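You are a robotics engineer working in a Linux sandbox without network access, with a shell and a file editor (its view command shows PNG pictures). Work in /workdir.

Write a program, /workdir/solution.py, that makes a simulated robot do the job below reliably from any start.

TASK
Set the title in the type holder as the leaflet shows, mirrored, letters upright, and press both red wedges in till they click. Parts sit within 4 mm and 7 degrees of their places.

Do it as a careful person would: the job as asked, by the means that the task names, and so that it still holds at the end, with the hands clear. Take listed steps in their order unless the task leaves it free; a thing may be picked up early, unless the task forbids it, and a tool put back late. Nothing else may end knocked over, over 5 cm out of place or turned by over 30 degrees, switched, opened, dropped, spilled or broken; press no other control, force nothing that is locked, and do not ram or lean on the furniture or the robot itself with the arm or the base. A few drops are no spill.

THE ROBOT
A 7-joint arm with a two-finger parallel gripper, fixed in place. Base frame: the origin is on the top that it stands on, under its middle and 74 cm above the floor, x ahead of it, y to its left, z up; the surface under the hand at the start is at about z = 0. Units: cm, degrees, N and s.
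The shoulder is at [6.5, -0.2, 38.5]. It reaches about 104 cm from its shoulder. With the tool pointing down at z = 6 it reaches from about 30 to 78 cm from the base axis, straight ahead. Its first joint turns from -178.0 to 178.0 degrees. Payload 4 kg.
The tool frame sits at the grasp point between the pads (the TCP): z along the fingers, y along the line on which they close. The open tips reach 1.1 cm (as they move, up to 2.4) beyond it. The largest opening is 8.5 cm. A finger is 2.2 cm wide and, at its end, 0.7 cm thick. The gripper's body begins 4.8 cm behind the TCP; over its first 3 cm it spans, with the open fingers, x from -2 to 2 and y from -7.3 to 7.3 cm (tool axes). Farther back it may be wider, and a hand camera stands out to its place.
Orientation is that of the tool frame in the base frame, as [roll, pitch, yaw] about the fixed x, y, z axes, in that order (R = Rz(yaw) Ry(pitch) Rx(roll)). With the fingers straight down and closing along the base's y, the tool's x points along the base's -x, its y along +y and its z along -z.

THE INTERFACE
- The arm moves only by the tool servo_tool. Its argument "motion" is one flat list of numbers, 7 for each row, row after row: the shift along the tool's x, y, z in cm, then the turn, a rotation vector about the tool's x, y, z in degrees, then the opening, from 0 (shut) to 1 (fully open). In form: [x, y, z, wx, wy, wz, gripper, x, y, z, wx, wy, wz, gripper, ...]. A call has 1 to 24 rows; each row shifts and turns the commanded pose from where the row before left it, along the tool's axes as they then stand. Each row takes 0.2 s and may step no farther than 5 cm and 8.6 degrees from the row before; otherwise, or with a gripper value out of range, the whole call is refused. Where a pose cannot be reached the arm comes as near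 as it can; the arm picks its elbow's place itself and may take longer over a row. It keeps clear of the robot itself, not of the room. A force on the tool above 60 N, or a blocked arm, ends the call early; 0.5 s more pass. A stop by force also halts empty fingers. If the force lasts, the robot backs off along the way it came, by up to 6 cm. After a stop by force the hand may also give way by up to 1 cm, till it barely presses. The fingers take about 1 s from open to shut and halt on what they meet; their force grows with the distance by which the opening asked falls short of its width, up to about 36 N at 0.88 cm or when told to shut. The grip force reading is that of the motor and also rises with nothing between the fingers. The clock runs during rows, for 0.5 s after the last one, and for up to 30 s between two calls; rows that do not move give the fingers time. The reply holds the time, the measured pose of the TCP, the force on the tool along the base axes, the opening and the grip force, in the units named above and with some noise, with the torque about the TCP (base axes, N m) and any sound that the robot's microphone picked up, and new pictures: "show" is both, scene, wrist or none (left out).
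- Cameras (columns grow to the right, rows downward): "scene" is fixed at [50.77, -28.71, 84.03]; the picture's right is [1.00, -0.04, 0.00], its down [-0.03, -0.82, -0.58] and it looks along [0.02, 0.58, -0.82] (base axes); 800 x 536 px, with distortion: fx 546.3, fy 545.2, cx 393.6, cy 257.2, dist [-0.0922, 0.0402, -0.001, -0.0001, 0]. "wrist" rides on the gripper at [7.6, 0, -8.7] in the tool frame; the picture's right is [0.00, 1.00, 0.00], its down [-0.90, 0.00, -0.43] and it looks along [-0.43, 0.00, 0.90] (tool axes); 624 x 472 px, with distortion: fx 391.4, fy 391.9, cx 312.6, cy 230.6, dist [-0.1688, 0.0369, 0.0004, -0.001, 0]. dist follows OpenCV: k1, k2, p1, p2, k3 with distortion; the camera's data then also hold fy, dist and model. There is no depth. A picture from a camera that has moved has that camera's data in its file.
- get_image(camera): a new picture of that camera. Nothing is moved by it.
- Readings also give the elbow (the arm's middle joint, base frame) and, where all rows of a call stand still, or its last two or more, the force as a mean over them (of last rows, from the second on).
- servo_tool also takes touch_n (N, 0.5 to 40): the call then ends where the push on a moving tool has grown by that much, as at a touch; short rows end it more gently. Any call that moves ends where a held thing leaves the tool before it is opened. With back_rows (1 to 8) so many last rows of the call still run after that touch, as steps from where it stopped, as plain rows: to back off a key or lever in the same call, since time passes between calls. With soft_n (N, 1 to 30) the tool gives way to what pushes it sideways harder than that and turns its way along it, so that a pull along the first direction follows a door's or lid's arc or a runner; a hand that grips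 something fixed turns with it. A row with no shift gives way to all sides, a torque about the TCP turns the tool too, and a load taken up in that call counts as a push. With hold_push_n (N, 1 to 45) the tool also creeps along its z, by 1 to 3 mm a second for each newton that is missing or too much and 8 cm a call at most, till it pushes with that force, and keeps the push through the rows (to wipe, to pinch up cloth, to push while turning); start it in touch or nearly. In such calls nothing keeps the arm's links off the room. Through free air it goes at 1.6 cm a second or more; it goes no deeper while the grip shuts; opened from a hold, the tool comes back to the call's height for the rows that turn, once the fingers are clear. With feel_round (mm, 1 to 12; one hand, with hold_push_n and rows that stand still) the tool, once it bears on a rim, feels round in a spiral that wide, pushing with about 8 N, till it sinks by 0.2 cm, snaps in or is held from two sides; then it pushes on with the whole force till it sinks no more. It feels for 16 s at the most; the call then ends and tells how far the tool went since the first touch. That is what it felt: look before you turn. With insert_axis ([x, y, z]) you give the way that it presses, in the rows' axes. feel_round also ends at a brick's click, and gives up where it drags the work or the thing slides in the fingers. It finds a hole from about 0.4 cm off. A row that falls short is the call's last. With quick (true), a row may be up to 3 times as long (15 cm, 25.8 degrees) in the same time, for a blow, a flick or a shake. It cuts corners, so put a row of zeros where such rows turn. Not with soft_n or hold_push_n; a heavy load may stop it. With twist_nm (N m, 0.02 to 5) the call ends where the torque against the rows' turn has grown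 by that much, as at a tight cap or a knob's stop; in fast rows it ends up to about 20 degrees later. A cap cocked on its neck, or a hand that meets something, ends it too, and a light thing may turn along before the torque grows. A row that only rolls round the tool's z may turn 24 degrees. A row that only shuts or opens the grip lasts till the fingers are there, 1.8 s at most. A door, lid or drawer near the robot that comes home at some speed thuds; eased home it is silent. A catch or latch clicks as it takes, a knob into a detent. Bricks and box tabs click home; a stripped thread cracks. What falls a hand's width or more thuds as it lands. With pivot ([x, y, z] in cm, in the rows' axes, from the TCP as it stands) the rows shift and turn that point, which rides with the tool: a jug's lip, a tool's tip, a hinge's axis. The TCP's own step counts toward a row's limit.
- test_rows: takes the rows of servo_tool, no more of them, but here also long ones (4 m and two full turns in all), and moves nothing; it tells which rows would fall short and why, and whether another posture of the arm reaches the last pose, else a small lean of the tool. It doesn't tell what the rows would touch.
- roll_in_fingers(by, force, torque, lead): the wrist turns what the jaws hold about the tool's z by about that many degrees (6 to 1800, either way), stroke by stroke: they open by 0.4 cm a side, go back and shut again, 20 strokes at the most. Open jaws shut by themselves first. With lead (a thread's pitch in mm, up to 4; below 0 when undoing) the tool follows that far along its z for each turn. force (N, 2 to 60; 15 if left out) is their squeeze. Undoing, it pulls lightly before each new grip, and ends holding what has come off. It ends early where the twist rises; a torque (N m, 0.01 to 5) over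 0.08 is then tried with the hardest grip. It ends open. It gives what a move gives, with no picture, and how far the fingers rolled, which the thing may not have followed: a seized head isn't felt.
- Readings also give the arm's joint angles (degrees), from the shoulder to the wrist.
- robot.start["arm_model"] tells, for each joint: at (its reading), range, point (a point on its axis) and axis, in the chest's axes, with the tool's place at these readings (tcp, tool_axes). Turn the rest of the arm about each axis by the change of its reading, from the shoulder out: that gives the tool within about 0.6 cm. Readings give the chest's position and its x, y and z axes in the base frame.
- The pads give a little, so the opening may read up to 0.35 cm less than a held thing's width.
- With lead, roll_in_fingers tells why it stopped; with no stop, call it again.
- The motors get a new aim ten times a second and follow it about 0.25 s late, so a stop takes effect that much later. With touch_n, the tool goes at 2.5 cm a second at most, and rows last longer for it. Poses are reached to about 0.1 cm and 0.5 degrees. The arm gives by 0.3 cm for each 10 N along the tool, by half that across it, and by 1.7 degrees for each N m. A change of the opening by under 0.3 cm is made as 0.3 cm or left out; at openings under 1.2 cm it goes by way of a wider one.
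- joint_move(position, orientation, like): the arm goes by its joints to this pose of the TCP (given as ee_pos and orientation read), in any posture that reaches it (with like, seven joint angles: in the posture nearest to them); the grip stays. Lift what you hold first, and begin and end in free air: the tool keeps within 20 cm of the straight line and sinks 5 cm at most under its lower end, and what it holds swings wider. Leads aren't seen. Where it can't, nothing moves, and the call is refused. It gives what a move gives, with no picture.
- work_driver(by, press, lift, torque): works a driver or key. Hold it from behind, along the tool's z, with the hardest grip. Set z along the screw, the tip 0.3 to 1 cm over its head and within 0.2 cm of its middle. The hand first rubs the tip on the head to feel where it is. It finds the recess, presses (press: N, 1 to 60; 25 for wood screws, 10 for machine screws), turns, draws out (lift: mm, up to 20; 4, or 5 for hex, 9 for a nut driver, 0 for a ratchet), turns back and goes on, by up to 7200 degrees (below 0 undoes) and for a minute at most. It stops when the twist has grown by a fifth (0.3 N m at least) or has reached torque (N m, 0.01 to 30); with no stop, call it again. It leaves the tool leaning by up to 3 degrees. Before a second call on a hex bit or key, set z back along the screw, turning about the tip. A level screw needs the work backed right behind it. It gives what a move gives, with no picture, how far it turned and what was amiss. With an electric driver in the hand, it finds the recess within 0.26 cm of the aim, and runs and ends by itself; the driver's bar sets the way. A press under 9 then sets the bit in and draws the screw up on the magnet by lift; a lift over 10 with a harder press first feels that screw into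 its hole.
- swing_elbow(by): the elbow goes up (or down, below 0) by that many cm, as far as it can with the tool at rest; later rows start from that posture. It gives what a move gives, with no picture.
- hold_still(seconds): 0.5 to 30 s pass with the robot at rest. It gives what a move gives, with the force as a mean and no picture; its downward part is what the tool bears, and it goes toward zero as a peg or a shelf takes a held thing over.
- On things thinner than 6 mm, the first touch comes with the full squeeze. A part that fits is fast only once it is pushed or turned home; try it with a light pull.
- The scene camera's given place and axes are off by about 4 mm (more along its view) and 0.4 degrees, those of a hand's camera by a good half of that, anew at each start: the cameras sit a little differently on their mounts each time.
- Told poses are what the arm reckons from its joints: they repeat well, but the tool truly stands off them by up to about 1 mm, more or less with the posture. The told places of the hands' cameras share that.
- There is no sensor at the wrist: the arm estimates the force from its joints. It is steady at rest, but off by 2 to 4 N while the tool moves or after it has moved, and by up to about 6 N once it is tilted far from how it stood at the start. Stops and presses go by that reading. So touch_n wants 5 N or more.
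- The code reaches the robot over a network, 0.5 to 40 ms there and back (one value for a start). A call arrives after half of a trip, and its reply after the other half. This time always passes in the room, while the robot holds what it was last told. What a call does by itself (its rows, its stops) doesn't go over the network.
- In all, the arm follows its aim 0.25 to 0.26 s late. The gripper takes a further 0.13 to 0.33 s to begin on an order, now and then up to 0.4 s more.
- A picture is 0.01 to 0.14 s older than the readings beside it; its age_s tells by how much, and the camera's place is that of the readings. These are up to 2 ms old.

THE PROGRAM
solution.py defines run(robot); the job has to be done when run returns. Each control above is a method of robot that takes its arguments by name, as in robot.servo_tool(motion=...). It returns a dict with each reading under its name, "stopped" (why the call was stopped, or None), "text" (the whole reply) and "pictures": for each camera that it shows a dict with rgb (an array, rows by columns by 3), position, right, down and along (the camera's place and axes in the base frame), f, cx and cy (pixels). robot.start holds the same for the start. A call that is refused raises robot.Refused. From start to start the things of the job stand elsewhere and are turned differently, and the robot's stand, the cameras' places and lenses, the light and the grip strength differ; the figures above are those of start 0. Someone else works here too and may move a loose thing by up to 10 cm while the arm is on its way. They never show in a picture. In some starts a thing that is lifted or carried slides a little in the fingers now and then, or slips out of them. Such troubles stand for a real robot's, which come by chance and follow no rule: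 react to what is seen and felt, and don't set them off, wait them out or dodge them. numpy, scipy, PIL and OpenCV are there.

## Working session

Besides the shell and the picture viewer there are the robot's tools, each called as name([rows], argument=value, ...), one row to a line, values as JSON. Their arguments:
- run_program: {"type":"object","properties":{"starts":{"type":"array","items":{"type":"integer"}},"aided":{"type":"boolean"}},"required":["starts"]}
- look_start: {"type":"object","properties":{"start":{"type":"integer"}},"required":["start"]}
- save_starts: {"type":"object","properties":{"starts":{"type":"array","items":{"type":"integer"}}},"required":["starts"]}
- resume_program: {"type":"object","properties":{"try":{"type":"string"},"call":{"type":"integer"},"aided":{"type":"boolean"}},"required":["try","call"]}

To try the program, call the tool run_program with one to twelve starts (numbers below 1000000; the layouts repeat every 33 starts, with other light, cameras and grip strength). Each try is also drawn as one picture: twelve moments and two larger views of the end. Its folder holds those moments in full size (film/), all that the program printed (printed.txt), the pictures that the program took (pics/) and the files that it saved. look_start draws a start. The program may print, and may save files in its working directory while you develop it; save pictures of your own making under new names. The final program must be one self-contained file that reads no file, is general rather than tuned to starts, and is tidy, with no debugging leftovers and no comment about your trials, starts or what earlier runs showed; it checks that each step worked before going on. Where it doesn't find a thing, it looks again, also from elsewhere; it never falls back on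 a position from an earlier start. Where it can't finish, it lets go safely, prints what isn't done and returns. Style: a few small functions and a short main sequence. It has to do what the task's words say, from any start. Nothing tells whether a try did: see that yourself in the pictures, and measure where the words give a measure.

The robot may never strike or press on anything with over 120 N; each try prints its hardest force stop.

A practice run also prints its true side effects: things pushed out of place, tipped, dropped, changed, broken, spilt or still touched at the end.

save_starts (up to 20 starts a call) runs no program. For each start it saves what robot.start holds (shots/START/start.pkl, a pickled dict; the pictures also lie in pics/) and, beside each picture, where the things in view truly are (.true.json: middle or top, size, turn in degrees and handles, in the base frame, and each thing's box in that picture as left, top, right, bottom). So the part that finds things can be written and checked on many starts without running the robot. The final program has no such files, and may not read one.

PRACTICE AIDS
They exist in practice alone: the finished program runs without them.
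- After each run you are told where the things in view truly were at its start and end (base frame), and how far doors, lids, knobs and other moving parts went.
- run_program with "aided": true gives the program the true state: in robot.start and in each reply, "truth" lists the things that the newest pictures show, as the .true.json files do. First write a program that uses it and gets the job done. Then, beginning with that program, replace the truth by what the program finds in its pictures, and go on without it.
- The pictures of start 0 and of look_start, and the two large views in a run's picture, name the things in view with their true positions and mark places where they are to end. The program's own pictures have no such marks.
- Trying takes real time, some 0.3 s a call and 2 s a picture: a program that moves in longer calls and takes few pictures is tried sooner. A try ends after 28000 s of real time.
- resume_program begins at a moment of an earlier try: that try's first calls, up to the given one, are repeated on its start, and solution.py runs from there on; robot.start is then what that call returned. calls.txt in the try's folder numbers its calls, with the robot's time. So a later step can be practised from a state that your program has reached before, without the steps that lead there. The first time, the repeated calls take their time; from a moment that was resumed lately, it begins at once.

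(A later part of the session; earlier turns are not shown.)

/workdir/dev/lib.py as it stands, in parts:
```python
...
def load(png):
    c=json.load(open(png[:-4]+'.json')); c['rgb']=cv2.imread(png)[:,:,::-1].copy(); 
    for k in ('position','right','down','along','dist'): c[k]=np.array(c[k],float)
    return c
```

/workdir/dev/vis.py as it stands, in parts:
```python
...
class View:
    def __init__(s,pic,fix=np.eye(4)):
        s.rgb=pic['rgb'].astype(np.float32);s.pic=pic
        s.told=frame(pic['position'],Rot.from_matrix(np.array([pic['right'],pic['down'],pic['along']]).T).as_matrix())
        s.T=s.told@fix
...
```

View /workdir/dev/m.png

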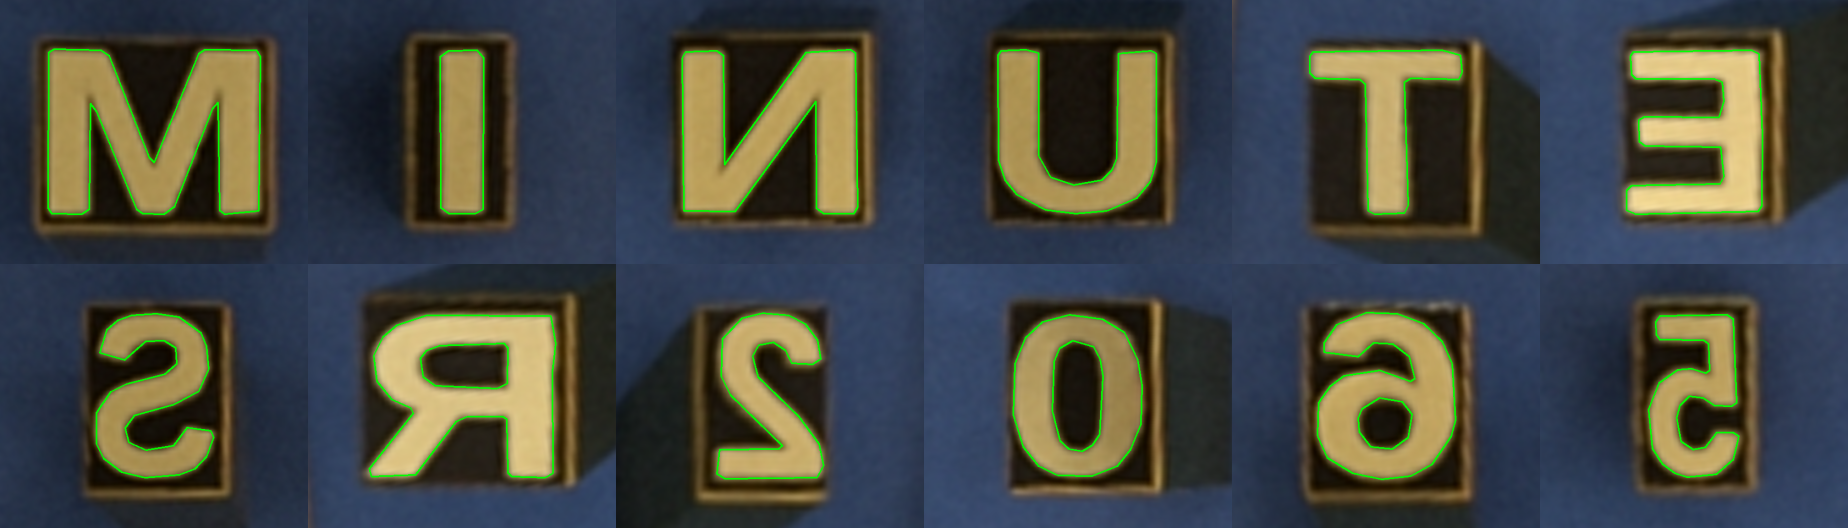

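```bash
mkdir -p /workdir/src && cd /workdir && cat > src/p1.py <<'E'
"""Sets MINUTES / 2026 in the type holder, as the leaflet shows, and locks each line with a wedge.

Lengths are in cm, angles in degrees, poses are 4 x 4 matrices in the base frame.
A piece's own axes: x along the line, y towards the top of its letter, z towards its face.
"""
from functools import cached_property
from itertools import product

import cv2
import numpy as np
from scipy.spatial.transform import Rotation

# The mirrored faces: width of the type, then the outlines of its glyph in 0.1 mm.
FACES = {
    "M": (2.2, "-97,75 -97,-75 -60,-75 -58,32 -15,-75 15,-75 58,32 60,-75 97,-75 97,75 43,75 0,-31 -43,75"),
    "I": (1.0, "-20,75 -20,-75 20,-75 20,75"),
    "N": (1.8, "80,75 35,75 -42,-33 -42,75 -80,75 -80,-75 -35,-75 42,33 42,-75 80,-75"),
    "U": (1.7, "-72,75 -72,-26 -64,-49 -42,-68 0,-75 42,-68 64,-49 72,-26 72,75 36,75 36,-22 25,-42 0,-48 "
               "-25,-42 -36,-22 -36,75"),
    "T": (1.6, "-69,75 -69,49 -18,49 -18,-75 18,-75 18,49 69,49 69,75"),
    "E": (1.5, "-58,75 -58,49 26,49 26,13 -51,13 -51,-13 26,-13 26,-49 -61,-49 -61,-75 61,-75 61,75"),
    "S": (1.4, "-20,73 -42,62 -51,38 -25,33 -7,50 16,49 22,30 10,20 -39,4 -54,-18 -52,-47 -32,-69 -5,-75 "
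               "26,-72 47,-57 55,-33 29,-29 18,-45 -7,-49 -25,-40 -23,-21 41,4 51,26 45,56 23,73"),
    "R": (1.9, "-34,75 -66,62 -81,36 -73,6 -44,-15 -86,-75 -43,-75 -2,-19 42,-19 42,-75 83,-75 83,75",
               "-40,30 -26,46 42,48 42,8 -28,9"),
    "2": (1.2, "-25,72 -44,52 -44,18 13,-48 -48,-48 -48,-75 48,-75 46,-44 -11,17 -15,40 0,50 14,41 19,29 "
               "47,32 38,60 14,75"),
    "0": (1.4, "0,75 -34,67 -54,40 -59,0 -54,-40 -34,-67 0,-75 34,-67 54,-40 59,0 54,40 34,67",
               "0,51 17,42 23,10 20,-37 0,-51 -17,-42 -23,-10 -20,37"),
    "6": (1.5, "-15,76 -45,65 -58,40 -25,36 -11,48 10,46 27,12 -6,23 -42,17 -62,-8 -61,-42 -36,-68 -2,-76 "
               "38,-66 61,-34 62,20 48,54 22,73", "-4,-2 17,-6 24,-26 10,-47 -14,-46 -26,-28 -21,-10"),
    "5": (1.1, "-35,75 -35,51 13,51 14,21 -12,25 -34,10 -42,-18 -35,-56 -10,-75 20,-71 37,-56 42,-34 19,-33 "
               "2,-50 -14,-36 -13,-9 2,0 19,-9 40,-8 36,75"),
}
LINES = ((2.7, [*"MINUTES", "wedge"]), (-2.3, ["spacer", *"2026", "spacer", "wedge"]))
SPARES = "R5"
SLOT_END, SLOT_HALF_WIDTH, SLOT_FLOOR, HOLDER_TOP = 6.475, 0.97, 1.4, 2.4
TRAY_FLOOR = 0.5
RANDOM = np.random.default_rng(0)
inverse = np.linalg.inv


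# ---------------------------------------------------------------- geometry

def frame(x=0, y=0, z=0, rx=0, ry=0, rz=0):
    """The pose (or stack of poses) with this shift and rotation vector."""
    values = np.stack(np.broadcast_arrays(x, y, z, rx, ry, rz), -1).astype(float)
    flat = values.reshape(-1, 6)
    poses = np.tile(np.eye(4), (len(flat), 1, 1))
    poses[:, :3, 3] = flat[:, :3]
    poses[:, :3, :3] = Rotation.from_rotvec(flat[:, 3:], degrees=True).as_matrix()
    return poses.reshape(values.shape[:-1] + (4, 4))


def apply(poses, points):
    return points @ np.swapaxes(poses[..., :3, :3], -1, -2) + poses[..., None, :3, 3]


def grid(*axes):
    return np.stack(np.meshgrid(*axes, indexing="ij"), -1).reshape(-1, len(axes))


def wrap(angle):
    return (angle + 180) % 360 - 180


def bearing(vector):
    return np.degrees(np.arctan2(vector[1], vector[0]))


def rectangle(x, y, half_x, half_y):
    return np.array([[-1, -1], [1, -1], [1, 1], [-1, 1]]) * [half_x, half_y] + [x, y]


def climb(score, spread, rounds=12, tries=120):
    """The step of about this spread that scores best, found by sampling ever more narrowly."""
    mean, shape = np.zeros(len(spread)), np.diag(np.square(spread, dtype=float))
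    for _ in range(rounds):
        steps = RANDOM.multivariate_normal(mean, shape, tries, method="eigh")
        best = steps[np.argsort(score(steps))[-tries // 8:]] - mean
        mean, shape = mean + best.mean(0), 0.25 * shape + 0.75 * best.T @ best / len(best)
    return mean


class Shape:
    """A box of one tint, with outlines on its top face, cut into short edges for matching."""

    def __init__(self, size, tint, outlines=(), step=0.5):
        self.size, self.tint = np.array(size, float), tint
        self.corners = grid(*[(-half, half) for half in self.size / 2])
        sides = [(a, b, np.diag(np.sign(a))[a == b]) for a, b in product(self.corners, repeat=2)
                 if (a == b).sum() == 2 and (a <= b).all()]
        for outline in outlines:
            points = np.c_[outline, np.full(len(outline), size[2] / 2)]
            sides += [(a, b, [[0, 0, 1]] * 2) for a, b in zip(points, np.roll(points, 1, 0))]
        edges = []
        for a, b, normals in sides:
            cuts = np.linspace(a, b, int(np.linalg.norm(b - a) / step) + 2)
            edges += [(start, end, *normals) for start, end in zip(cuts, cuts[1:])]
        edges = np.array(edges, np.float32)
        self.ends, self.normals = edges[:, :2], edges[:, 2:]


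HOLDER = Shape((17, 12, HOLDER_TOP), "grey", [rectangle(0, 5.4, 6, 0.35)] +
               [rectangle(0, y, SLOT_END, SLOT_HALF_WIDTH) for y, _ in LINES], 0.9)
TRAY = Shape((18.0, 16.4, 0.02), "blue", step=2)
LEAFLET = Shape((42, 29.7, 0.02), "paper", step=3)


# ---------------------------------------------------------------- pictures

def ramp(values, low, high):
    return np.clip((values - low) / (high - low), 0, 1)


def blurred(image, sigma):
    return cv2.GaussianBlur(image, (0, 0), sigma) if sigma else image


class View:
    """A picture, the camera that took it, and maps of its edges and tints."""

    def __init__(self, picture, mount=np.eye(4)):
        self.picture, self.maps = picture, {}
        self.told = frame(*picture["position"])
        axes = np.transpose([picture["right"], picture["down"], picture["along"]])
        self.told[:3, :3] = Rotation.from_matrix(axes).as_matrix()
        self.pose = self.told @ mount
        self.logs = np.log(blurred(picture["rgb"].astype(np.float32), 0.7) + 8)
        self.free = np.ones(self.logs.shape[:2], np.float32)

    def pixels(self, points, poses=np.eye(4)):
        """Where these points of a thing at these poses show, as column + 1j * row."""
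        lens = self.picture
        local = apply((inverse(self.pose) @ poses).astype(np.float32), np.float32(points))
        depth = np.maximum(local[..., 2], 1)
        x, y = local[..., 0] / depth, local[..., 1] / depth
        k1, k2, p1, p2, k3 = map(float, lens["dist"])
        r2 = np.minimum(x * x + y * y, 1.5)
        gain = 1 + r2 * (k1 + r2 * (k2 + r2 * k3)) + 2 * (p1 * y + p2 * x)
        return (lens["cx"] + lens["f"] * (x * gain + p2 * r2)) + 1j * (lens["cy"] + lens["fy"] * (y * gain + p1 * r2))

    def read(self, name, pixels, blur=0):
        if (name, blur) not in self.maps:
            self.maps[name, blur] = blurred(self.edges if name == "edges" else self.tint(name) * self.free, blur)
        pixels = np.atleast_2d(pixels)
        return cv2.remap(self.maps[name, blur], np.float32(pixels.real), np.float32(pixels.imag),
                         cv2.INTER_LINEAR if blur else cv2.INTER_CUBIC)

    @cached_property
    def edges(self):
        """The gradient with its angle doubled, evened out so that faint edges count too."""
        across, down = (cv2.Sobel(self.logs, -1, *order, scale=1 / 8) for order in ((1, 0), (0, 1)))
        field = np.dstack([(across ** 2 - down ** 2).sum(2), 2 * (across * down).sum(2)])
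        level = blurred((across ** 2 + down ** 2).sum(2), 2.5)
        return field * (self.free / (2.5 * level + 0.0015))[..., None]

    def tint(self, name):
        red, green, blue = np.moveaxis(blurred(self.logs, 0.8), 2, 0)
        cool, olive, light = blue - red, green - (red + blue) / 2, green - np.median(green)
        if name == "blue":
            return ramp(cool, 0.25, 0.5)
        if name == "red":
            return ramp(-olive, 0.15, 0.3) * ramp(-cool, 0.3, 0.6)
        if name == "brass":
            return ramp(olive, 0.12, 0.22)
        if name == "paper":
            return ramp(light, 0.1, 0.4) * ramp(cool, -0.6, -0.4)
        if name == "grey":
            return ramp(cool, -0.35, -0.15) * ramp(-cool, -0.5, -0.3)


def match(views, shape, poses, blur=0, tinted=1):
    """How well the shape at each of these poses fits the edges and tints in the views."""
    if len(poses) > 3000:
        return np.concatenate([match(views, shape, part, blur, tinted) for part in np.array_split(poses, 2)])
    total = 0
    for view in views:
        ends = view.pixels(shape.ends.reshape(-1, 3), poses)
        middle, way = (ends[:, 1::2] + ends[:, ::2]) / 2, ends[:, 1::2] - ends[:, ::2] + 1e-6
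        eye = np.float32((inverse(poses) @ view.pose)[:, :3, 3])
        first, second = (eye @ normals.T > (normals * shape.ends[:, 0]).sum(1) for normals in shape.normals.swapaxes(0, 1))
        field, doubled = view.read("edges", middle, blur), way * way / np.abs(way)
        along = -(field[..., 0] * doubled.real + field[..., 1] * doubled.imag) * (first | second)
        total += along.sum(1) / (np.abs(way) * (first | second)).sum(1) * np.hypot(1, 0.8 * blur)
        if tinted:
            centre, rim = view.pixels(np.zeros((1, 3)), poses), np.abs(way) * (first ^ second)
            core, inner, outer = (view.read(shape.tint, centre + (middle - centre) * scale, blur)
                                  for scale in (0.45, 0.85, 1.2))
            total += tinted * (((core + inner) / 2 - outer) * rim).sum(1) / rim.sum(1)
    return total / len(views)


def adjust(score, pose, spread, **effort):
    """The best scoring pose near this one; spread is along and about the base axes."""
    def moved(steps):
        poses = frame(*steps.T)
        poses[..., :3, :3] = poses[..., :3, :3] @ pose[:3, :3]
        poses[..., :3, 3] += pose[:3, 3]
        return poses
    return moved(climb(lambda steps: score(moved(steps)), spread, **effort))


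def search(views, shape, seeds, step, blur, keep=4):
    """(score, pose) of the best fit that shifting and turning the most promising seeds on the table gives."""
    scores, found = match(views, shape, seeds, blur), []
    reach = np.linalg.norm(shape.size[:2]) / 2
    spread = np.array([step, step, 0, 0, 0, np.degrees(step / reach)]) / 2
    for _ in range(keep):
        pose = seeds[scores.argmax()]
        scores[np.abs(apply(seeds, shape.corners) - apply(pose, shape.corners)).max((1, 2)) < 2.5 * step] = -9
        pose = adjust(lambda poses: match(views, shape, poses, blur / 2), pose, spread, rounds=6)
        pose = adjust(lambda poses: match(views, shape, poses, 0.7), pose, spread / 3, rounds=6)
        found.append((match(views, shape, pose[None], 0.7)[0], pose))
    return max(found, key=lambda item: item[0])


def spots(centre, radius, step):
    offsets = grid(*[np.arange(-radius, radius + step / 2, step)] * 2)
    return offsets[np.hypot(*offsets.T) <= radius] + centre[:2]
E
cat > dev/s1.py <<'E'
import sys,time,pickle,json
exec(open('src/p1.py').read())
np.set_printoptions(suppress=True,linewidth=200,precision=2)
ims=[]
for k in (0,3,6,10,8,13):
    s=pickle.load(open(f'shots/{k}/start.pkl','rb'));v=View(s['pictures']['scene'])
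    a=np.dstack([v.tint('red'),v.tint('paper'),v.tint('blue')])*255
    b=np.dstack([v.tint('brass'),v.tint('grey')*.5,np.clip(np.linalg.norm(v.edges,axis=2),0,1)])*255
    ims.append(cv2.resize(np.vstack([s['pictures']['scene']['rgb'],a,b]).astype(np.uint8),None,fx=.42,fy=.42,interpolation=cv2.INTER_AREA))
cv2.imwrite('dev/m.png',np.hstack(ims)[:,:,::-1])
E
python dev/s1.py
```

```text
(no output)
```

View /workdir/dev/m.png

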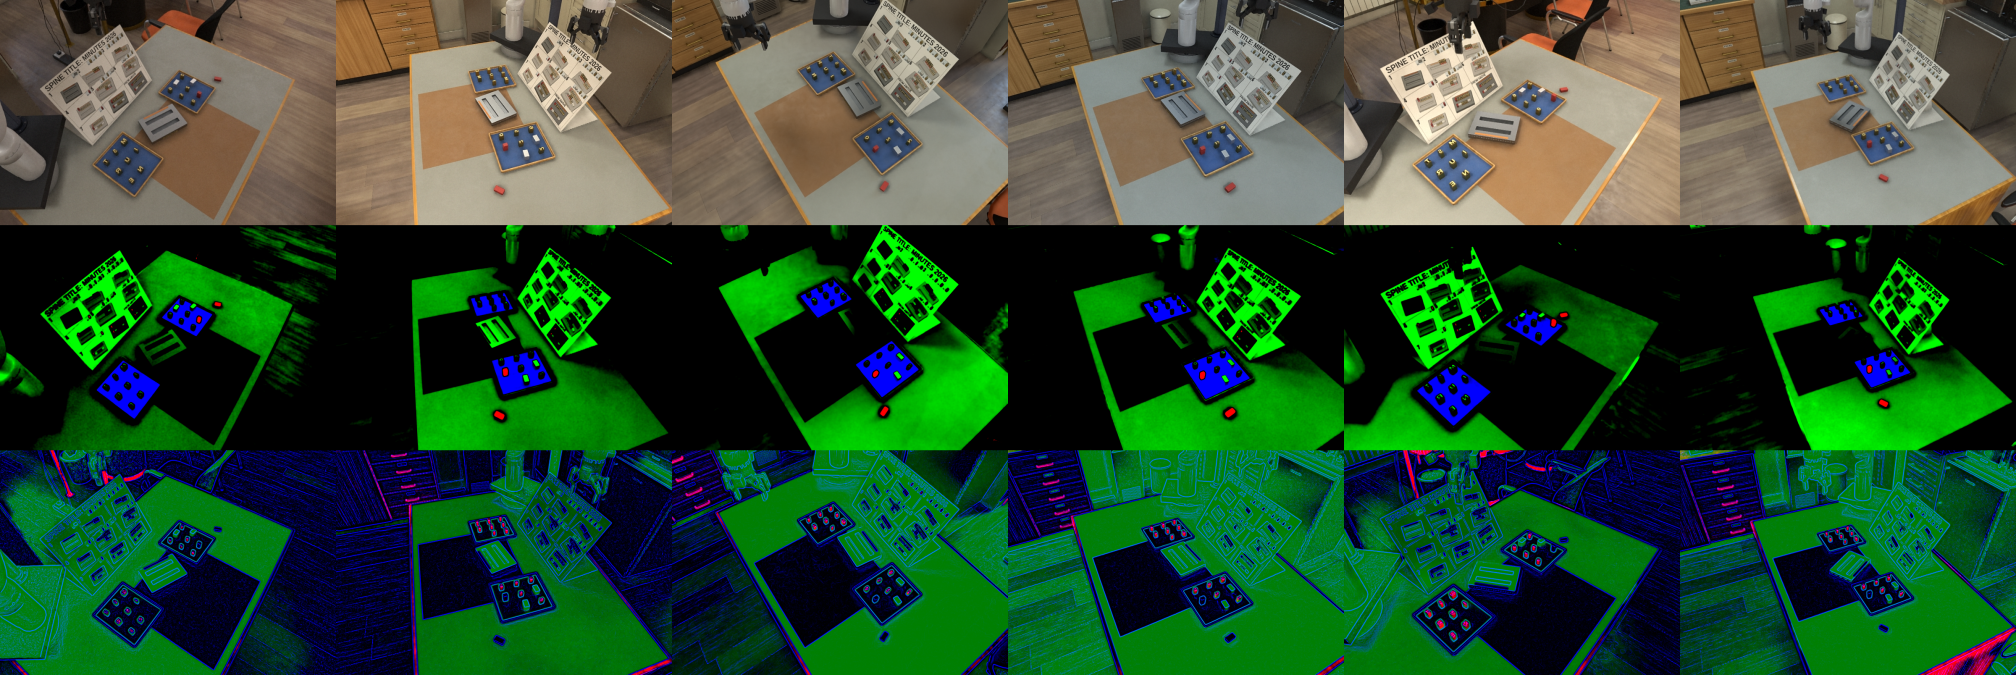

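```bash
cd /workdir && cat >> src/p1.py <<'E'


def turned(places, z, yaws, stand=np.eye(4)):
    """Poses at each of these places with each of these yaws."""
    return (frame(places[:, :1], places[:, 1:], np.reshape(z, (-1, 1)), rz=yaws) @ stand).reshape(-1, 4, 4)


def likeliest(views, tint, places, z, count, blur):
    points = np.c_[places, np.broadcast_to(z, len(places))]
    amount = sum(view.read(tint, view.pixels(points)[:, None], blur)[:, 0] for view in views)
    return places[np.argsort(-amount)[:count]]


def find_trays(views):
    places, trays = spots(np.array([45, 0]), 65, 2), []
    for _ in range(2):
        seeds = turned(likeliest(views, "blue", places, TRAY_FLOOR, 25, 12), TRAY_FLOOR, np.arange(0, 180, 10))
        trays.append(search(views, TRAY, seeds, 2, 4))
        places = places[np.hypot(*(places - trays[-1][1][:2, 3]).T) > 15]
    return trays


def find_holder(views, centre, radius):
    seeds = turned(spots(centre, radius, 1.0), HOLDER_TOP / 2, np.arange(0, 180, 6))
    pose = search(views, HOLDER, seeds, 1.0, 2.5)[1]
    return max((search(views, HOLDER, (pose @ frame(rz=turn))[None], 0.5, 1.5, 1) for turn in (0, 180)), key=lambda item: item[0])


def find_leaflet(views, centre):
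    places = likeliest(views, "paper", spots(centre, 50, 2), 12.9, 400, 12)
    seeds = turned(places, 12.9, np.arange(0, 360, 8), frame(rx=59))
    return search(views, LEAFLET, seeds, 2.5, 4, 8)
E
cat > dev/s2.py <<'E'
import sys,time,pickle,json
exec(open('src/p1.py').read())
np.set_printoptions(suppress=True,linewidth=200,precision=1)
def draw(im,v,shape,pose,col):
    e=v.pixels(shape.ends.reshape(-1,3),pose).reshape(-1,2)
    for a,b in e: cv2.line(im,(int(a.real*8),int(a.imag*8)),(int(b.real*8),int(b.imag*8)),col,1,cv2.LINE_AA,3)
ims=[]
for k in range(int(sys.argv[1]),int(sys.argv[2])):
    s=pickle.load(open(f'shots/{k}/start.pkl','rb'));v=View(s['pictures']['scene'])
    H=json.load(open(f'shots/{k}/pics/000_scene.true.json'))['things'][0]
    t0=time.time();T=find_trays([v]);t1=time.time()
    mid=(T[0][1]+T[1][1])[:3,3]/2
    h=find_holder([v],mid,18);t2=time.time()
    l=find_leaflet([v],mid);t3=time.time()
    ax=frame(*mid,rz=bearing(l[1][:,0]));I=inverse(ax)
    print(k,'tr %.2f %.2f'%(T[0][0],T[1][0]),'h %.2f'%h[0],h[1][:2,3]-H['centre'][:2],'%.1f'%wrap(bearing(h[1][:,0])-H['yaw']),(I@h[1])[:2,3],'l %.2f'%l[0],(I@l[1])[:2,3],'%.0f'%wrap(bearing(T[0][1][:,3]-T[1][1][:,3])-bearing(l[1][:,0])),np.diff([t0,t1,t2,t3]))
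    im=s['pictures']['scene']['rgb'].copy()
    for t in T: draw(im,v,TRAY,t[1],(255,0,0))
    draw(im,v,HOLDER,h[1],(0,255,0));draw(im,v,LEAFLET,l[1],(0,0,255));ims.append(cv2.resize(im,None,fx=.8,fy=.8,interpolation=cv2.INTER_AREA))
cv2.imwrite(f'dev/m{sys.argv[1]}.png',np.vstack([np.hstack(ims[:3]),np.hstack(ims[3:6])])[:,:,::-1])
E
export OMP_NUM_THREADS=1 OPENBLAS_NUM_THREADS=1; python dev/s2.py 0 18 > /tmp/a & python dev/s2.py 18 36 > /tmp/b; wait; cat /tmp/a /tmp/b
```

```text
0 tr 1.51 1.26 h 1.24 [0.2 0.5] 0.5 [-0.2  0.3] l 0.96 [  2.2 -41.8] -2 [0.2 0.9 0.3]
1 tr 1.38 1.17 h 1.31 [-0.  -0.8] -0.6 [ 0.2 -2. ] l 1.24 [ 1.8 26. ] 177 [0.2 0.8 0.3]
2 tr 1.41 1.23 h 1.26 [-0.1  0.2] 0.6 [-0.8  2.9] l 1.09 [-1.3 26.6] -178 [0.1 0.7 0.3]
3 tr 1.46 1.13 h 1.29 [ 1.1 -0.1] 0.3 [ 3.1 -0.2] l 1.00 [ 19.  -21.9] 91 [0.1 0.8 0.3]
4 tr 1.36 1.03 h 1.03 [-0.2 -0.3] -0.1 [0.3 0.3] l 0.97 [ 27.7 -30.4] 90 [0.2 0.7 0.3]
5 tr 1.45 1.32 h 1.61 [ 0.3 -0.1] -0.3 [1.  5.8] l 0.96 [ 9.9 -9.9] -1 [0.2 0.7 0.3]
6 tr 1.56 1.30 h 1.09 [-0.2  0.6] -0.5 [-1.7  4.1] l 1.26 [-4.2 24.4] 2 [0.2 0.7 0.3]
7 tr 1.32 1.12 h 1.16 [0. 2.] -0.2 [-0.9 -0.5] l 1.03 [-2.4 22.6] -180 [0.2 0.8 0.3]
8 tr 1.43 1.19 h 1.19 [0.3 0.4] 0.5 [-0.5  1.9] l 1.11 [-0.2 23.3] 178 [0.2 0.7 0.3]
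9 tr 1.46 1.20 h 1.27 [ 0.5 -0. ] 0.5 [-2.4  1.3] l 1.32 [ 6.2 23.7] 1 [0.2 0.7 0.3]
10 tr 1.52 1.21 h 1.19 [-0.5  0.2] 0.2 [ 1.5 -1.9] l 0.99 [ 18.7 -24.3] 89 [0.2 0.8 0.3]
11 tr 1.43 1.14 h 1.14 [-0.3 -0.5] -0.7 [0.5 1.5] l 1.38 [ 6.8 23.4] 174 [0.2 0.7 0.3]
12 tr 1.46 1.17 h 1.26 [-1.2 -1.2] -0.4 [ 2.9 -3.4] l 1.28 [ 2.9 24.1] 0 [0.1 0.8 0.3]
13 tr 1.41 1.15 h 1.36 [ 1.3 -0.4] 0.3 [4.8 2. ] l 1.04 [ 20.6 -23.8] 90 [0.1 0.7 0.3]
14 tr 1.40 1.07 h 1.21 [-0.5 -0.2] -0.0 [ 0.9 -4.6] l 1.29 [ 7.3 26.6] -2 [0.2 0.8 0.3]
15 tr 1.40 1.20 h 1.18 [0.9 0.7] 0.2 [ 0.7 -3.1] l 0.74 [ -1.3 -40.7] -0 [0.2 0.9 0.3]
16 tr 1.36 1.03 h 1.05 [-2.  0.] -1.0 [-2.9  1.7] l 0.96 [ 21.8 -20.1] 90 [0.2 0.7 0.3]
17 tr 1.36 1.06 h 1.27 [ 0.7 -0. ] 0.3 [ 0.9 -5. ] l 1.24 [-2.4 22.9] 2 [0.2 0.8 0.3]
18 tr 1.34 1.08 h 1.08 [0.2 0.7] 0.0 [-3.5 -0. ] l 0.99 [ 24.4 -11.5] 91 [0.2 0.9 0.3]
19 tr 1.24 1.01 h 1.24 [-0.9 -1. ] -0.0 [ 2.2 -5.2] l 0.96 [-4.2 23.3] -176 [0.2 0.8 0.3]
20 tr 1.35 0.97 h 1.25 [0.6 0.3] 0.0 [3.1 2.4] l 1.24 [ 16.1 -12.6] 90 [0.1 0.7 0.3]
21 tr 1.26 0.94 h 1.08 [-0.4  0.5] 0.3 [-0.2 -3.9] l 1.20 [ 9.6 23.9] -3 [0.2 0.8 0.3]
22 tr 1.39 1.07 h 1.38 [0.3 0.3] 1.1 [-1.4  4. ] l 0.90 [ -4.  -40.1] 5 [0.2 0.8 0.3]
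23 tr 1.43 1.29 h 1.27 [-1.3  0.5] 0.9 [ 0.2 -0. ] l 0.74 [-28.8 -29. ] 90 [0.2 0.7 0.3]
24 tr 1.52 1.27 h 1.49 [-0.8 -0.3] -0.1 [-0.9 -5.2] l 1.27 [-0.6 24.6] -1 [0.2 0.7 0.3]
25 tr 1.25 0.88 h 1.02 [ 1.4 -0.1] -0.5 [0.7 2. ] l 1.32 [ 1.2 22.9] -1 [0.2 0.8 0.3]
26 tr 1.15 1.44 h 1.33 [1. 0.] 0.4 [ 0.4 -3.9] l 1.33 [ 1.2 25.9] 179 [0.2 0.7 0.3]
27 tr 1.48 1.30 h 1.15 [0.6 0.5] 0.4 [0.1 4.6] l 1.26 [ 6.1 24.9] 178 [0.2 0.7 0.3]
28 tr 0.93 0.62 h 1.03 [2.  0.7] 0.5 [0.7 1.9] l 0.77 [ -4.1 -21. ] -91 [0.2 0.8 0.3]
29 tr 1.54 1.21 h 1.41 [ 0.5 -0.7] -0.3 [4.6 1.3] l 1.09 [ 18.8 -24. ] 90 [0.2 0.7 0.3]
30 tr 1.16 1.40 h 1.37 [0.2 0.2] -0.0 [-0.8  0. ] l 0.79 [-16.5 -31.2] -90 [0.1 0.8 0.3]
31 tr 1.52 1.22 h 0.92 [-0.7  3.4] 1.1 [-2.   1.6] l 1.18 [-3.1 25.8] -2 [0.1 0.7 0.3]
32 tr 1.56 1.29 h 1.20 [0.4 1.6] -0.4 [2.3 1.4] l 1.31 [-1.4 24.2] 4 [0.2 0.8 0.3]
33 tr 1.50 1.22 h 1.20 [ 1.  -0.6] 0.5 [ 0.2 -0.5] l 1.32 [-3.  26.7] -2 [0.2 0.8 0.3]
34 tr 1.57 1.27 h 1.29 [0.6 0.4] -0.7 [ 0.3 -2. ] l 1.14 [ 1.7 25.4] -5 [0.2 0.7 0.3]
35 tr 1.56 1.34 h 1.12 [-0.6  0.5] 0.2 [2.5 0.3] l 0.84 [-20.4  26.8] -90 [0.2 0.8 0.3]
```

View /workdir/dev/m0.png

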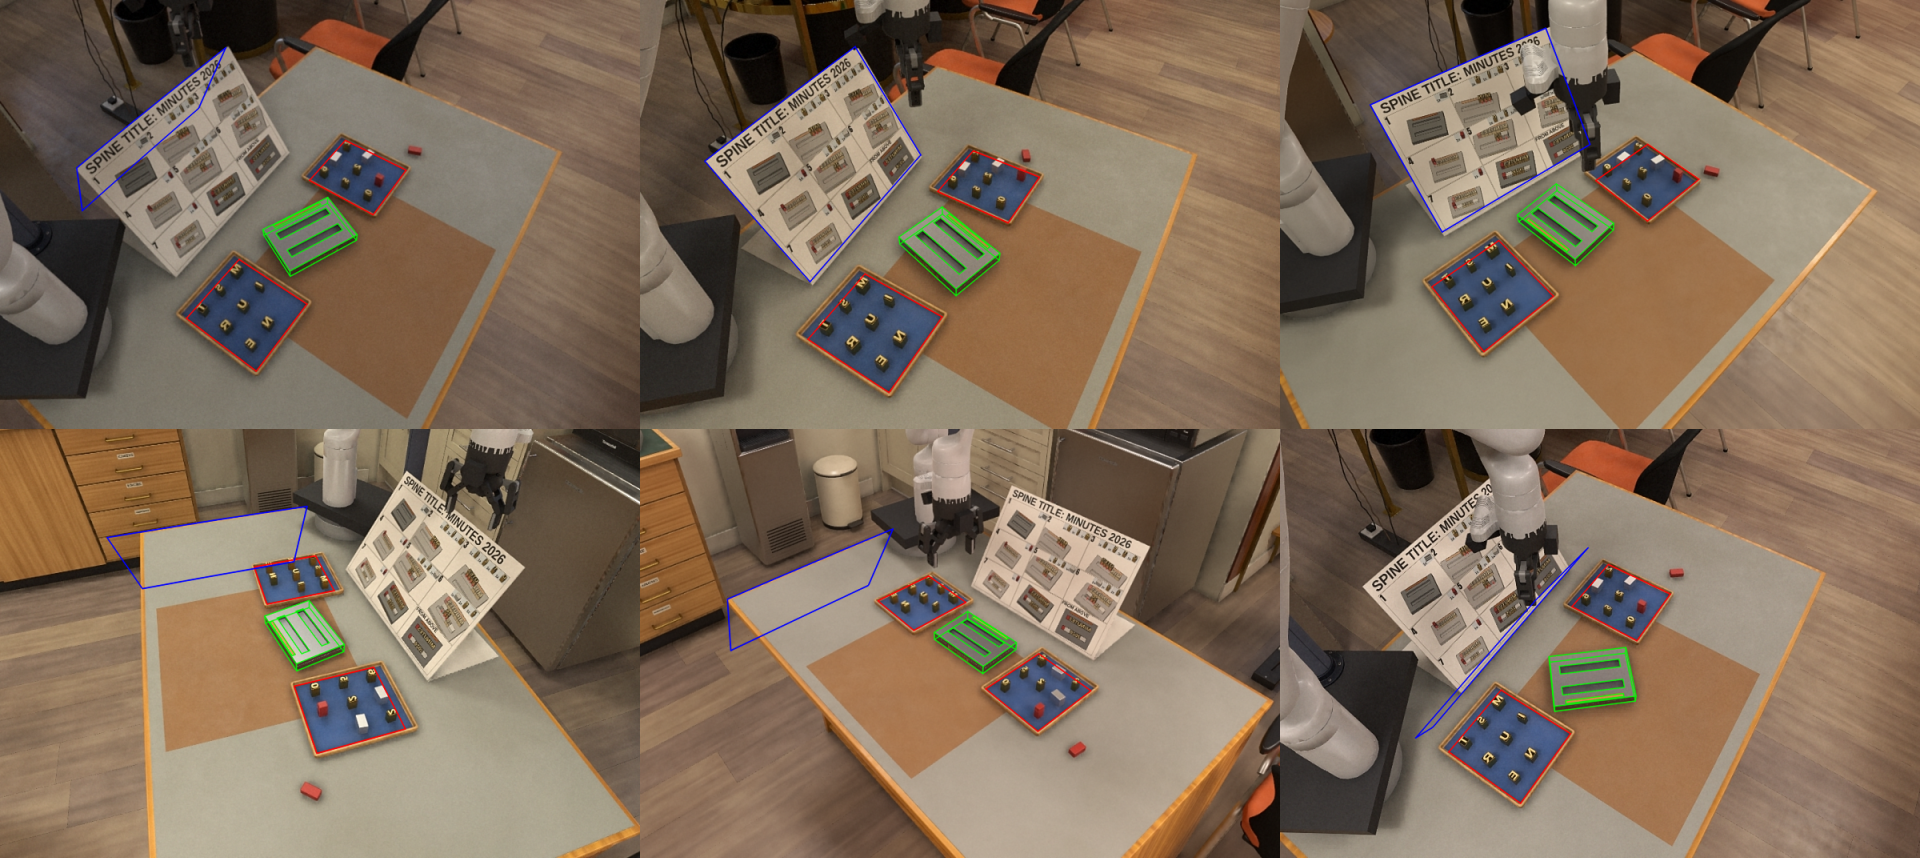

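```bash
cd /workdir && cat > dev/u.py <<'E'
import sys,time,pickle,json,glob
np.set_printoptions(suppress=True,linewidth=200,precision=2)
FIX0=frame(0.335,-0.002,-0.263,0.143,-0.467,0.096)
def draw(im,v,shape,pose,col):
    e=v.pixels(shape.ends.reshape(-1,3),pose).reshape(-1,2)
    eye=(inverse(pose)@v.pose)[:3,3]
    vis=((eye-shape.ends[:,:1])*shape.normals).sum(2).max(1)>0
    for a,b in e[vis]: cv2.line(im,(int(a.real*8),int(a.imag*8)),(int(b.real*8),int(b.imag*8)),col,1,cv2.LINE_AA,3)
def ortho(v,pose,w,h,s):
    x,y=np.meshgrid((np.arange(int(w*s))+.5)/s-w/2,h/2-(np.arange(int(h*s))+.5)/s)
    p=v.pixels(np.stack([x,y,0*x],-1).reshape(-1,3),pose).reshape(x.shape)
    return cv2.remap(v.picture['rgb'],np.float32(p.real),np.float32(p.imag),cv2.INTER_CUBIC)
def ldpng(png):
    c=json.load(open(png[:-4]+'.json')); c['rgb']=cv2.imread(png)[:,:,::-1].copy(); return c
def ld(run,n): return pickle.load(open(f'runs/{run}/{n}.pkl','rb'))
def save(ims,n,name='dev/m.png',f=1):
    ims=list(ims)
    while len(ims)%n: ims.append(ims[0]*0)
    im=np.vstack([np.hstack(ims[i:i+n]) for i in range(0,len(ims),n)])
    if f!=1: im=cv2.resize(im,None,fx=f,fy=f,interpolation=cv2.INTER_AREA if f<1 else cv2.INTER_CUBIC)
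    cv2.imwrite(name,np.clip(im,0,255).astype(np.uint8)[:,:,::-1])
E
cat > dev/s3.py <<'E'
exec(open('src/p1.py').read());exec(open('dev/u.py').read())
s=pickle.load(open('shots/1/start.pkl','rb'));v=View(s['pictures']['scene'])
T=find_trays([v]);mid=(T[0][1]+T[1][1])[:3,3]/2;l=find_leaflet([v],mid)[1]
l=adjust(lambda p:match([v],LEAFLET,p,.7),l,[.3,.3,.3,1,1,1]);print(l)
a=ortho(v,l,48,36,20).copy()
for k in range(-24,25): cv2.line(a,(480+20*k,0),(480+20*k,8+10*(k%5==0)),(0,255,0));cv2.line(a,(0,360+20*k),(8+10*(k%5==0),360+20*k),(0,255,0))
w=View(ld('006_start0','w0')['pictures']['wrist'],FIX0)
b=[ortho(w,frame(62.3,39.2,z,rz=54),24,24,15).copy() for z in (.5,1.4)]
for im in b:
  for k in range(-12,13): cv2.line(im,(180+15*k,170),(180+15*k,178+10*(k%5==0)),(0,255,0));cv2.line(im,(170,180+15*k),(178+10*(k%5==0),180+15*k),(0,255,0))
save([np.hstack([a,np.vstack(b)])],1,f=1.3)
E
python dev/s3.py
```

```text
[[ 0.66 -0.36  0.65 32.35]
 [ 0.75  0.31 -0.59 29.87]
 [ 0.01  0.88  0.48 13.27]
 [ 0.    0.    0.    1.  ]]
```

View /workdir/dev/m.png

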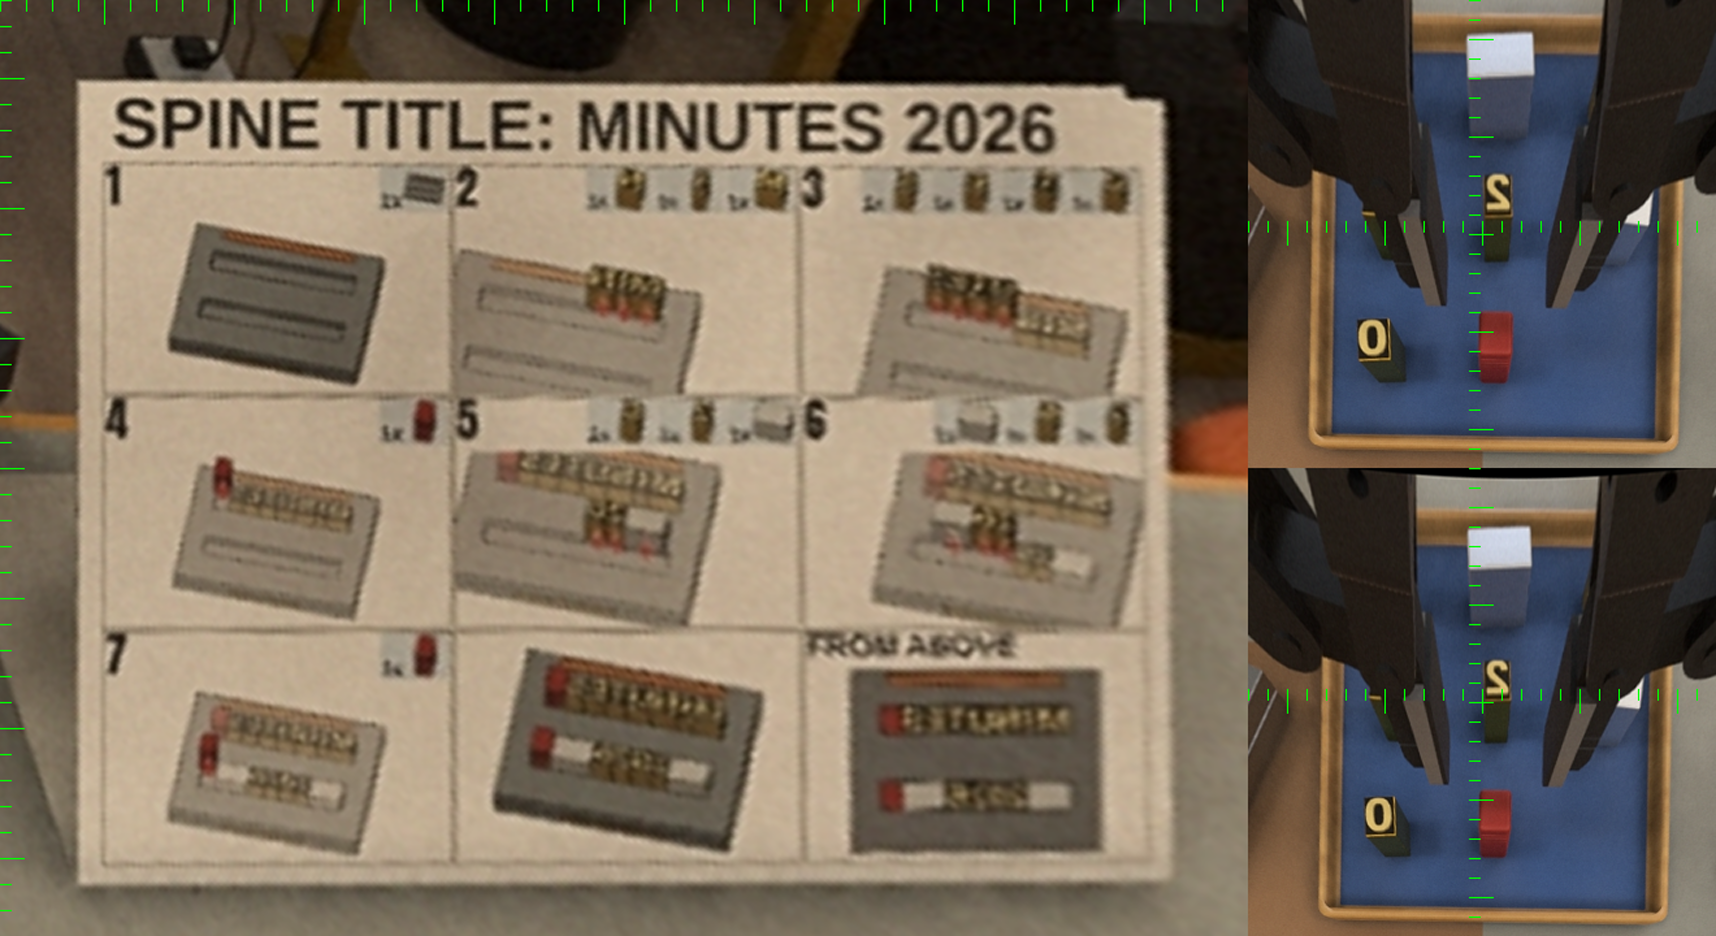

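```bash
cd /workdir && python - <<'E'
s=open('src/p1.py').read()
s=s.replace('''TRAY = Shape((18.0, 16.4, 0.02), "blue", step=2)
LEAFLET = Shape((42, 29.7, 0.02), "paper", step=3)''','''LEAFLET = Shape((42, 30.6, 0.02), "paper", [rectangle(0, -1.2, 20, 4.5), rectangle(0, -1.2, 6.7, 13.4)], 3)''')
s=s[:s.index('def find_trays')]+'''def find_trays(views, centre, reach):
    """The blue tray floors within reach of the centre, as (pose, size), the largest first."""
    steps = np.arange(-reach, reach, 0.2)
    points = grid(steps + centre[0], steps + centre[1], [TRAY_FLOOR])
    blue = np.max([view.read("blue", view.pixels(points).reshape(len(steps), -1)) for view in views], 0)
    blue = cv2.morphologyEx(np.uint8(blue > 0.5), cv2.MORPH_OPEN, np.ones((3, 3)))
    trays = []
    for contour in cv2.findContours(blue, cv2.RETR_EXTERNAL, cv2.CHAIN_APPROX_SIMPLE)[0]:
        (x, y), size, yaw = cv2.minAreaRect(np.float32(points[contour[:, 0] @ [1, len(steps)], :2]))
        if 11 < min(size) and max(size) < 26:
            trays.append((frame(x, y, rz=yaw), np.array(size)))
    return sorted(trays, key=lambda tray: -tray[1].prod())


def find_holder(views, centre, radius):
    seeds = turned(spots(centre, radius, 1.0), HOLDER_TOP / 2, np.arange(0, 180, 6))
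    pose = search(views, HOLDER, seeds, 1.0, 2.5)[1]
    return max((search(views, HOLDER, (pose @ frame(rz=turn))[None], 0.5, 1.5, 1) for turn in (0, 180)), key=lambda item: item[0])


def find_leaflet(views, holder):
    """The leaflet leans back somewhere round the holder and faces it."""
    seeds = turned(spots(holder, 45, 1.5), 13.2, np.arange(0, 360, 5), frame(rx=60))
    seen_from_it = apply(inverse(seeds), holder[None, :3])[:, 0]
    return search(views, LEAFLET, seeds[(np.abs(seen_from_it[:, 0]) < 21) & (seen_from_it[:, 2] > 8)], 2, 3, 8)
'''
open('src/p1.py','w').write(s)
E
cat > dev/s2.py <<'E'
exec(open('src/p1.py').read());exec(open('dev/u.py').read())
np.set_printoptions(precision=1)
ims=[]
for k in range(int(sys.argv[1]),int(sys.argv[2])):
    s=pickle.load(open(f'shots/{k}/start.pkl','rb'));v=View(s['pictures']['scene'])
    H=json.load(open(f'shots/{k}/pics/000_scene.true.json'))['things'][0]
    t0=time.time();T=find_trays([v],[40,0],70);t1=time.time()
    mid=np.mean([t[0][:3,3] for t in T],0)
    l=find_leaflet([v],np.array(H['centre']));t3=time.time()
    ax=frame(*mid,rz=bearing(l[1][:,0]));I=inverse(ax)
    print(k,*[t[1] for t in T],'l %.2f'%l[0],(I@l[1])[:2,3],'%.0f'%wrap(bearing(T[0][0][:,3]-T[-1][0][:,3])-bearing(l[1][:,0])),'%.1f'%(t3-t1))
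E
export OMP_NUM_THREADS=1 OPENBLAS_NUM_THREADS=1; python dev/s2.py 0 18 > /tmp/a & python dev/s2.py 18 36 > /tmp/b; wait; cat /tmp/a /tmp/b
```

```text
0 [15.9 18.9] [15.5 18.8] l 1.05 [-2.9 25. ] 178 0.9
1 [15.8 18.7] [14.8 18.5] l 1.14 [ 1.4 24.4] 176 0.8
2 [16.  18.8] [15.5 18.7] l 0.93 [-1.3 24.2] -177 0.8
3 [15.7 18.9] l 0.96 [-20.8  25.8] -65 0.8
4 [15.5 18.4] [14.8 18.1] l 0.99 [ 3.7 23.5] -4 0.8
5 [15.8 18.8] [15.3 18.6] l 0.81 [ 2.8 22.6] 179 0.8
6 [15.9 18.9] [15.4 18.7] l 1.15 [-3.9 23. ] 3 0.8
7 [16.  19.2] [18.8 14.8] l 0.85 [-2. 23.] -179 0.8
8 [15.9 18.7] [15.2 18.5] l 1.05 [ 0.5 22.9] 176 0.8
9 [16. 19.] [15.3 16.4] l 1.19 [ 6.5 22.4] 2 0.8
10 [16.2 19.3] [15.5 19.2] l 0.96 [ 1.  23.1] -0 0.8
11 [15.7 18.7] [14.6 18.4] l 1.17 [ 6.2 21.8] 174 0.8
12 [16.  18.8] [15.3 18.6] l 1.08 [ 2.9 23.6] -0 0.8
13 [15.5 18.8] [14.8 15.8] l 1.02 [-1.8 24.2] 5 0.8
14 [15.6 18.6] l 1.09 [-14.2  25.4] -36 0.8
15 [16.  18.7] [15.6 18.6] l 1.09 [ 1.2 23.4] 180 0.8
16 [15.5 18.5] l 1.01 [-22.2  23.9] -32 0.8
17 [15.5 18.5] l 0.98 [-24.2  21.8] -46 0.8
18 [15.3 18.6] l 0.84 [-20.1  23. ] -60 0.9
19 [14.8 18.2] l 0.80 [16.8 23.3] -41 0.8
20 [15.2 18.7] l 1.05 [-13.3  22.4] -36 0.8
21 [15.5 18.5] l 1.00 [-12.2  24.8] -56 0.8
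22 [15.6 18.7] l 1.01 [18.8 24.9] -42 0.8
23 [16.1 18.9] [15.5 18.8] l 0.94 [ 0.8 24.3] -177 0.8
24 [18.4 15.4] [18.2 15. ] l 1.13 [-0.8 23.4] 0 0.8
25 [15.1 17.7] l 1.09 [-20.2  23.3] -34 0.8
26 [14.8 16. ] [18.4 11.4] l 1.13 [ 2.2 25.9] -180 0.8
27 [15.9 18.9] [15.2 18.7] l 1.15 [ 5.5 23.4] 178 0.8
28 [14.7 18.1] l 0.94 [-24.3  25.1] 90 0.8
29 [15.8 18.8] [15.  15.8] l 1.10 [ 6.4 21.9] -1 0.8
30 [15.8 18.8] [14.9 18.5] l 0.91 [-0.3 23.3] -179 0.8
31 [16.  19.1] [15.2 15.5] l 1.00 [-0.9 24.9] 0 0.8
32 [15.6 18.6] [15.1 18.4] l 1.15 [-1.3 23. ] 5 0.8
33 [15.9 18.6] [15.2 18.4] l 1.22 [-2.6 24.9] -2 0.8
34 [15.9 18.9] [15.2 18.7] l 1.06 [ 1.5 24. ] -4 0.8
35 [15.9 18.9] [15.5 18.8] l 1.09 [-1.1 23.7] 3 0.8
```

```bash
cd /workdir && sed -i 's/blue = cv2.morphologyEx(np.uint8(blue > 0.5), cv2.MORPH_OPEN, np.ones((3, 3)))/blue = cv2.morphologyEx(np.uint8(blue > 0.5), cv2.MORPH_CLOSE, np.ones((15, 15)))/' src/p1.py && (export OMP_NUM_THREADS=1 OPENBLAS_NUM_THREADS=1; python dev/s2.py 0 18 > /tmp/a & python dev/s2.py 18 36 > /tmp/b; wait; cat /tmp/a /tmp/b | cut -d l -f1 | tr '\n' ';') ; cat > dev/s3.py <<'E'
exec(open('src/p1.py').read());exec(open('dev/u.py').read())
ims=[]
for n in ('f0','f18','f35','f85'):
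    r=ld('006_start0',n);v=View(r['pictures']['wrist'],FIX0);w=r['grip_width']
    T=frame(*r['ee_pos']);T[:3,:3]=Rotation.from_euler('xyz',r['orientation'],degrees=True).as_matrix()
    # back-project onto the plane x=1.1 of the tool
    o=ortho(v,T@frame(1.1,0,-1.5)@frame(ry=90)@frame(rz=90),16,10,45).astype(float)
    o=np.uint8(255*(o/255)**.55).copy()
    for k in range(-8,9): cv2.line(o,(360+45*k,0),(360+45*k,450),(0,255,0) if k==0 else (0,120,0))
    for k in range(-6,4): cv2.line(o,(0,int(225-45*(k+1.5))),(720,int(225-45*(k+1.5))),(0,255,0) if k==0 else (0,120,0))
    ims.append(o);print(w)
save(ims,2)
E
python dev/s3.py
```

```text
0 [15.9 18.9] [15.5 18.8] ;1 [15.8 18.7] [14.8 18.4] ;2 [16.  18.8] [15.5 18.7] ;3 [15.7 18.9] [14.7 18.6] ;4 [15.5 18.4] [14.9 18.2] ;5 [15.8 18.8] [15.3 18.6] ;6 [15.9 18.9] [15.4 18.7] ;7 [16.  19.2] [19. 15.] ;8 [15.9 18.7] [15.2 18.5] ;9 [16. 19.] [15.3 18.8] ;10 [16.2 19.3] [15.5 19.2] ;11 [15.7 18.7] [14.6 18.4] ;12 [17.4 18.9] [15.3 18.6] ;13 [15.5 18.8] [14.8 18.7] ;14 [15.6 18.6] [14.6 18.4] ;15 [16.  18.7] [15.6 18.6] ;16 [15.5 18.5] [14.6 18.3] ;17 [15.5 18.5] [14.3 18.3] ;18 [15.3 18.6] [13.9 18.3] ;19 [14.8 18.2] [13.9 18. ] ;20 [15.2 18.7] [13.7 18.3] ;21 [15.5 18.5] [14.2 18.1] ;22 [15.6 18.7] [14.6 18.5] ;23 [16.5 18.9] [16.1 18.9] ;24 [18.4 15.6] [15.  18.2] ;25 [15.1 17.7] [14.  16.2] ;26 [14.8 18.2] [11.4 18.4] ;27 [16.3 18.7] [15.9 18.9] ;28 [14.8 18.1] ;29 [15.8 18.8] [15.  18.7] ;30 [15.8 18.8] [14.9 18.5] ;31 [16.  19.1] [15.2 19. ] ;32 [15.6 18.6] [15.1 18.4] ;33 [15.9 18.6] [15.2 18.4] ;34 [15.9 18.9] [15.1 18.8] ;35 [15.9 18.9] [15.5 18.8] ;0.0
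1.81
3.48
8.51
```

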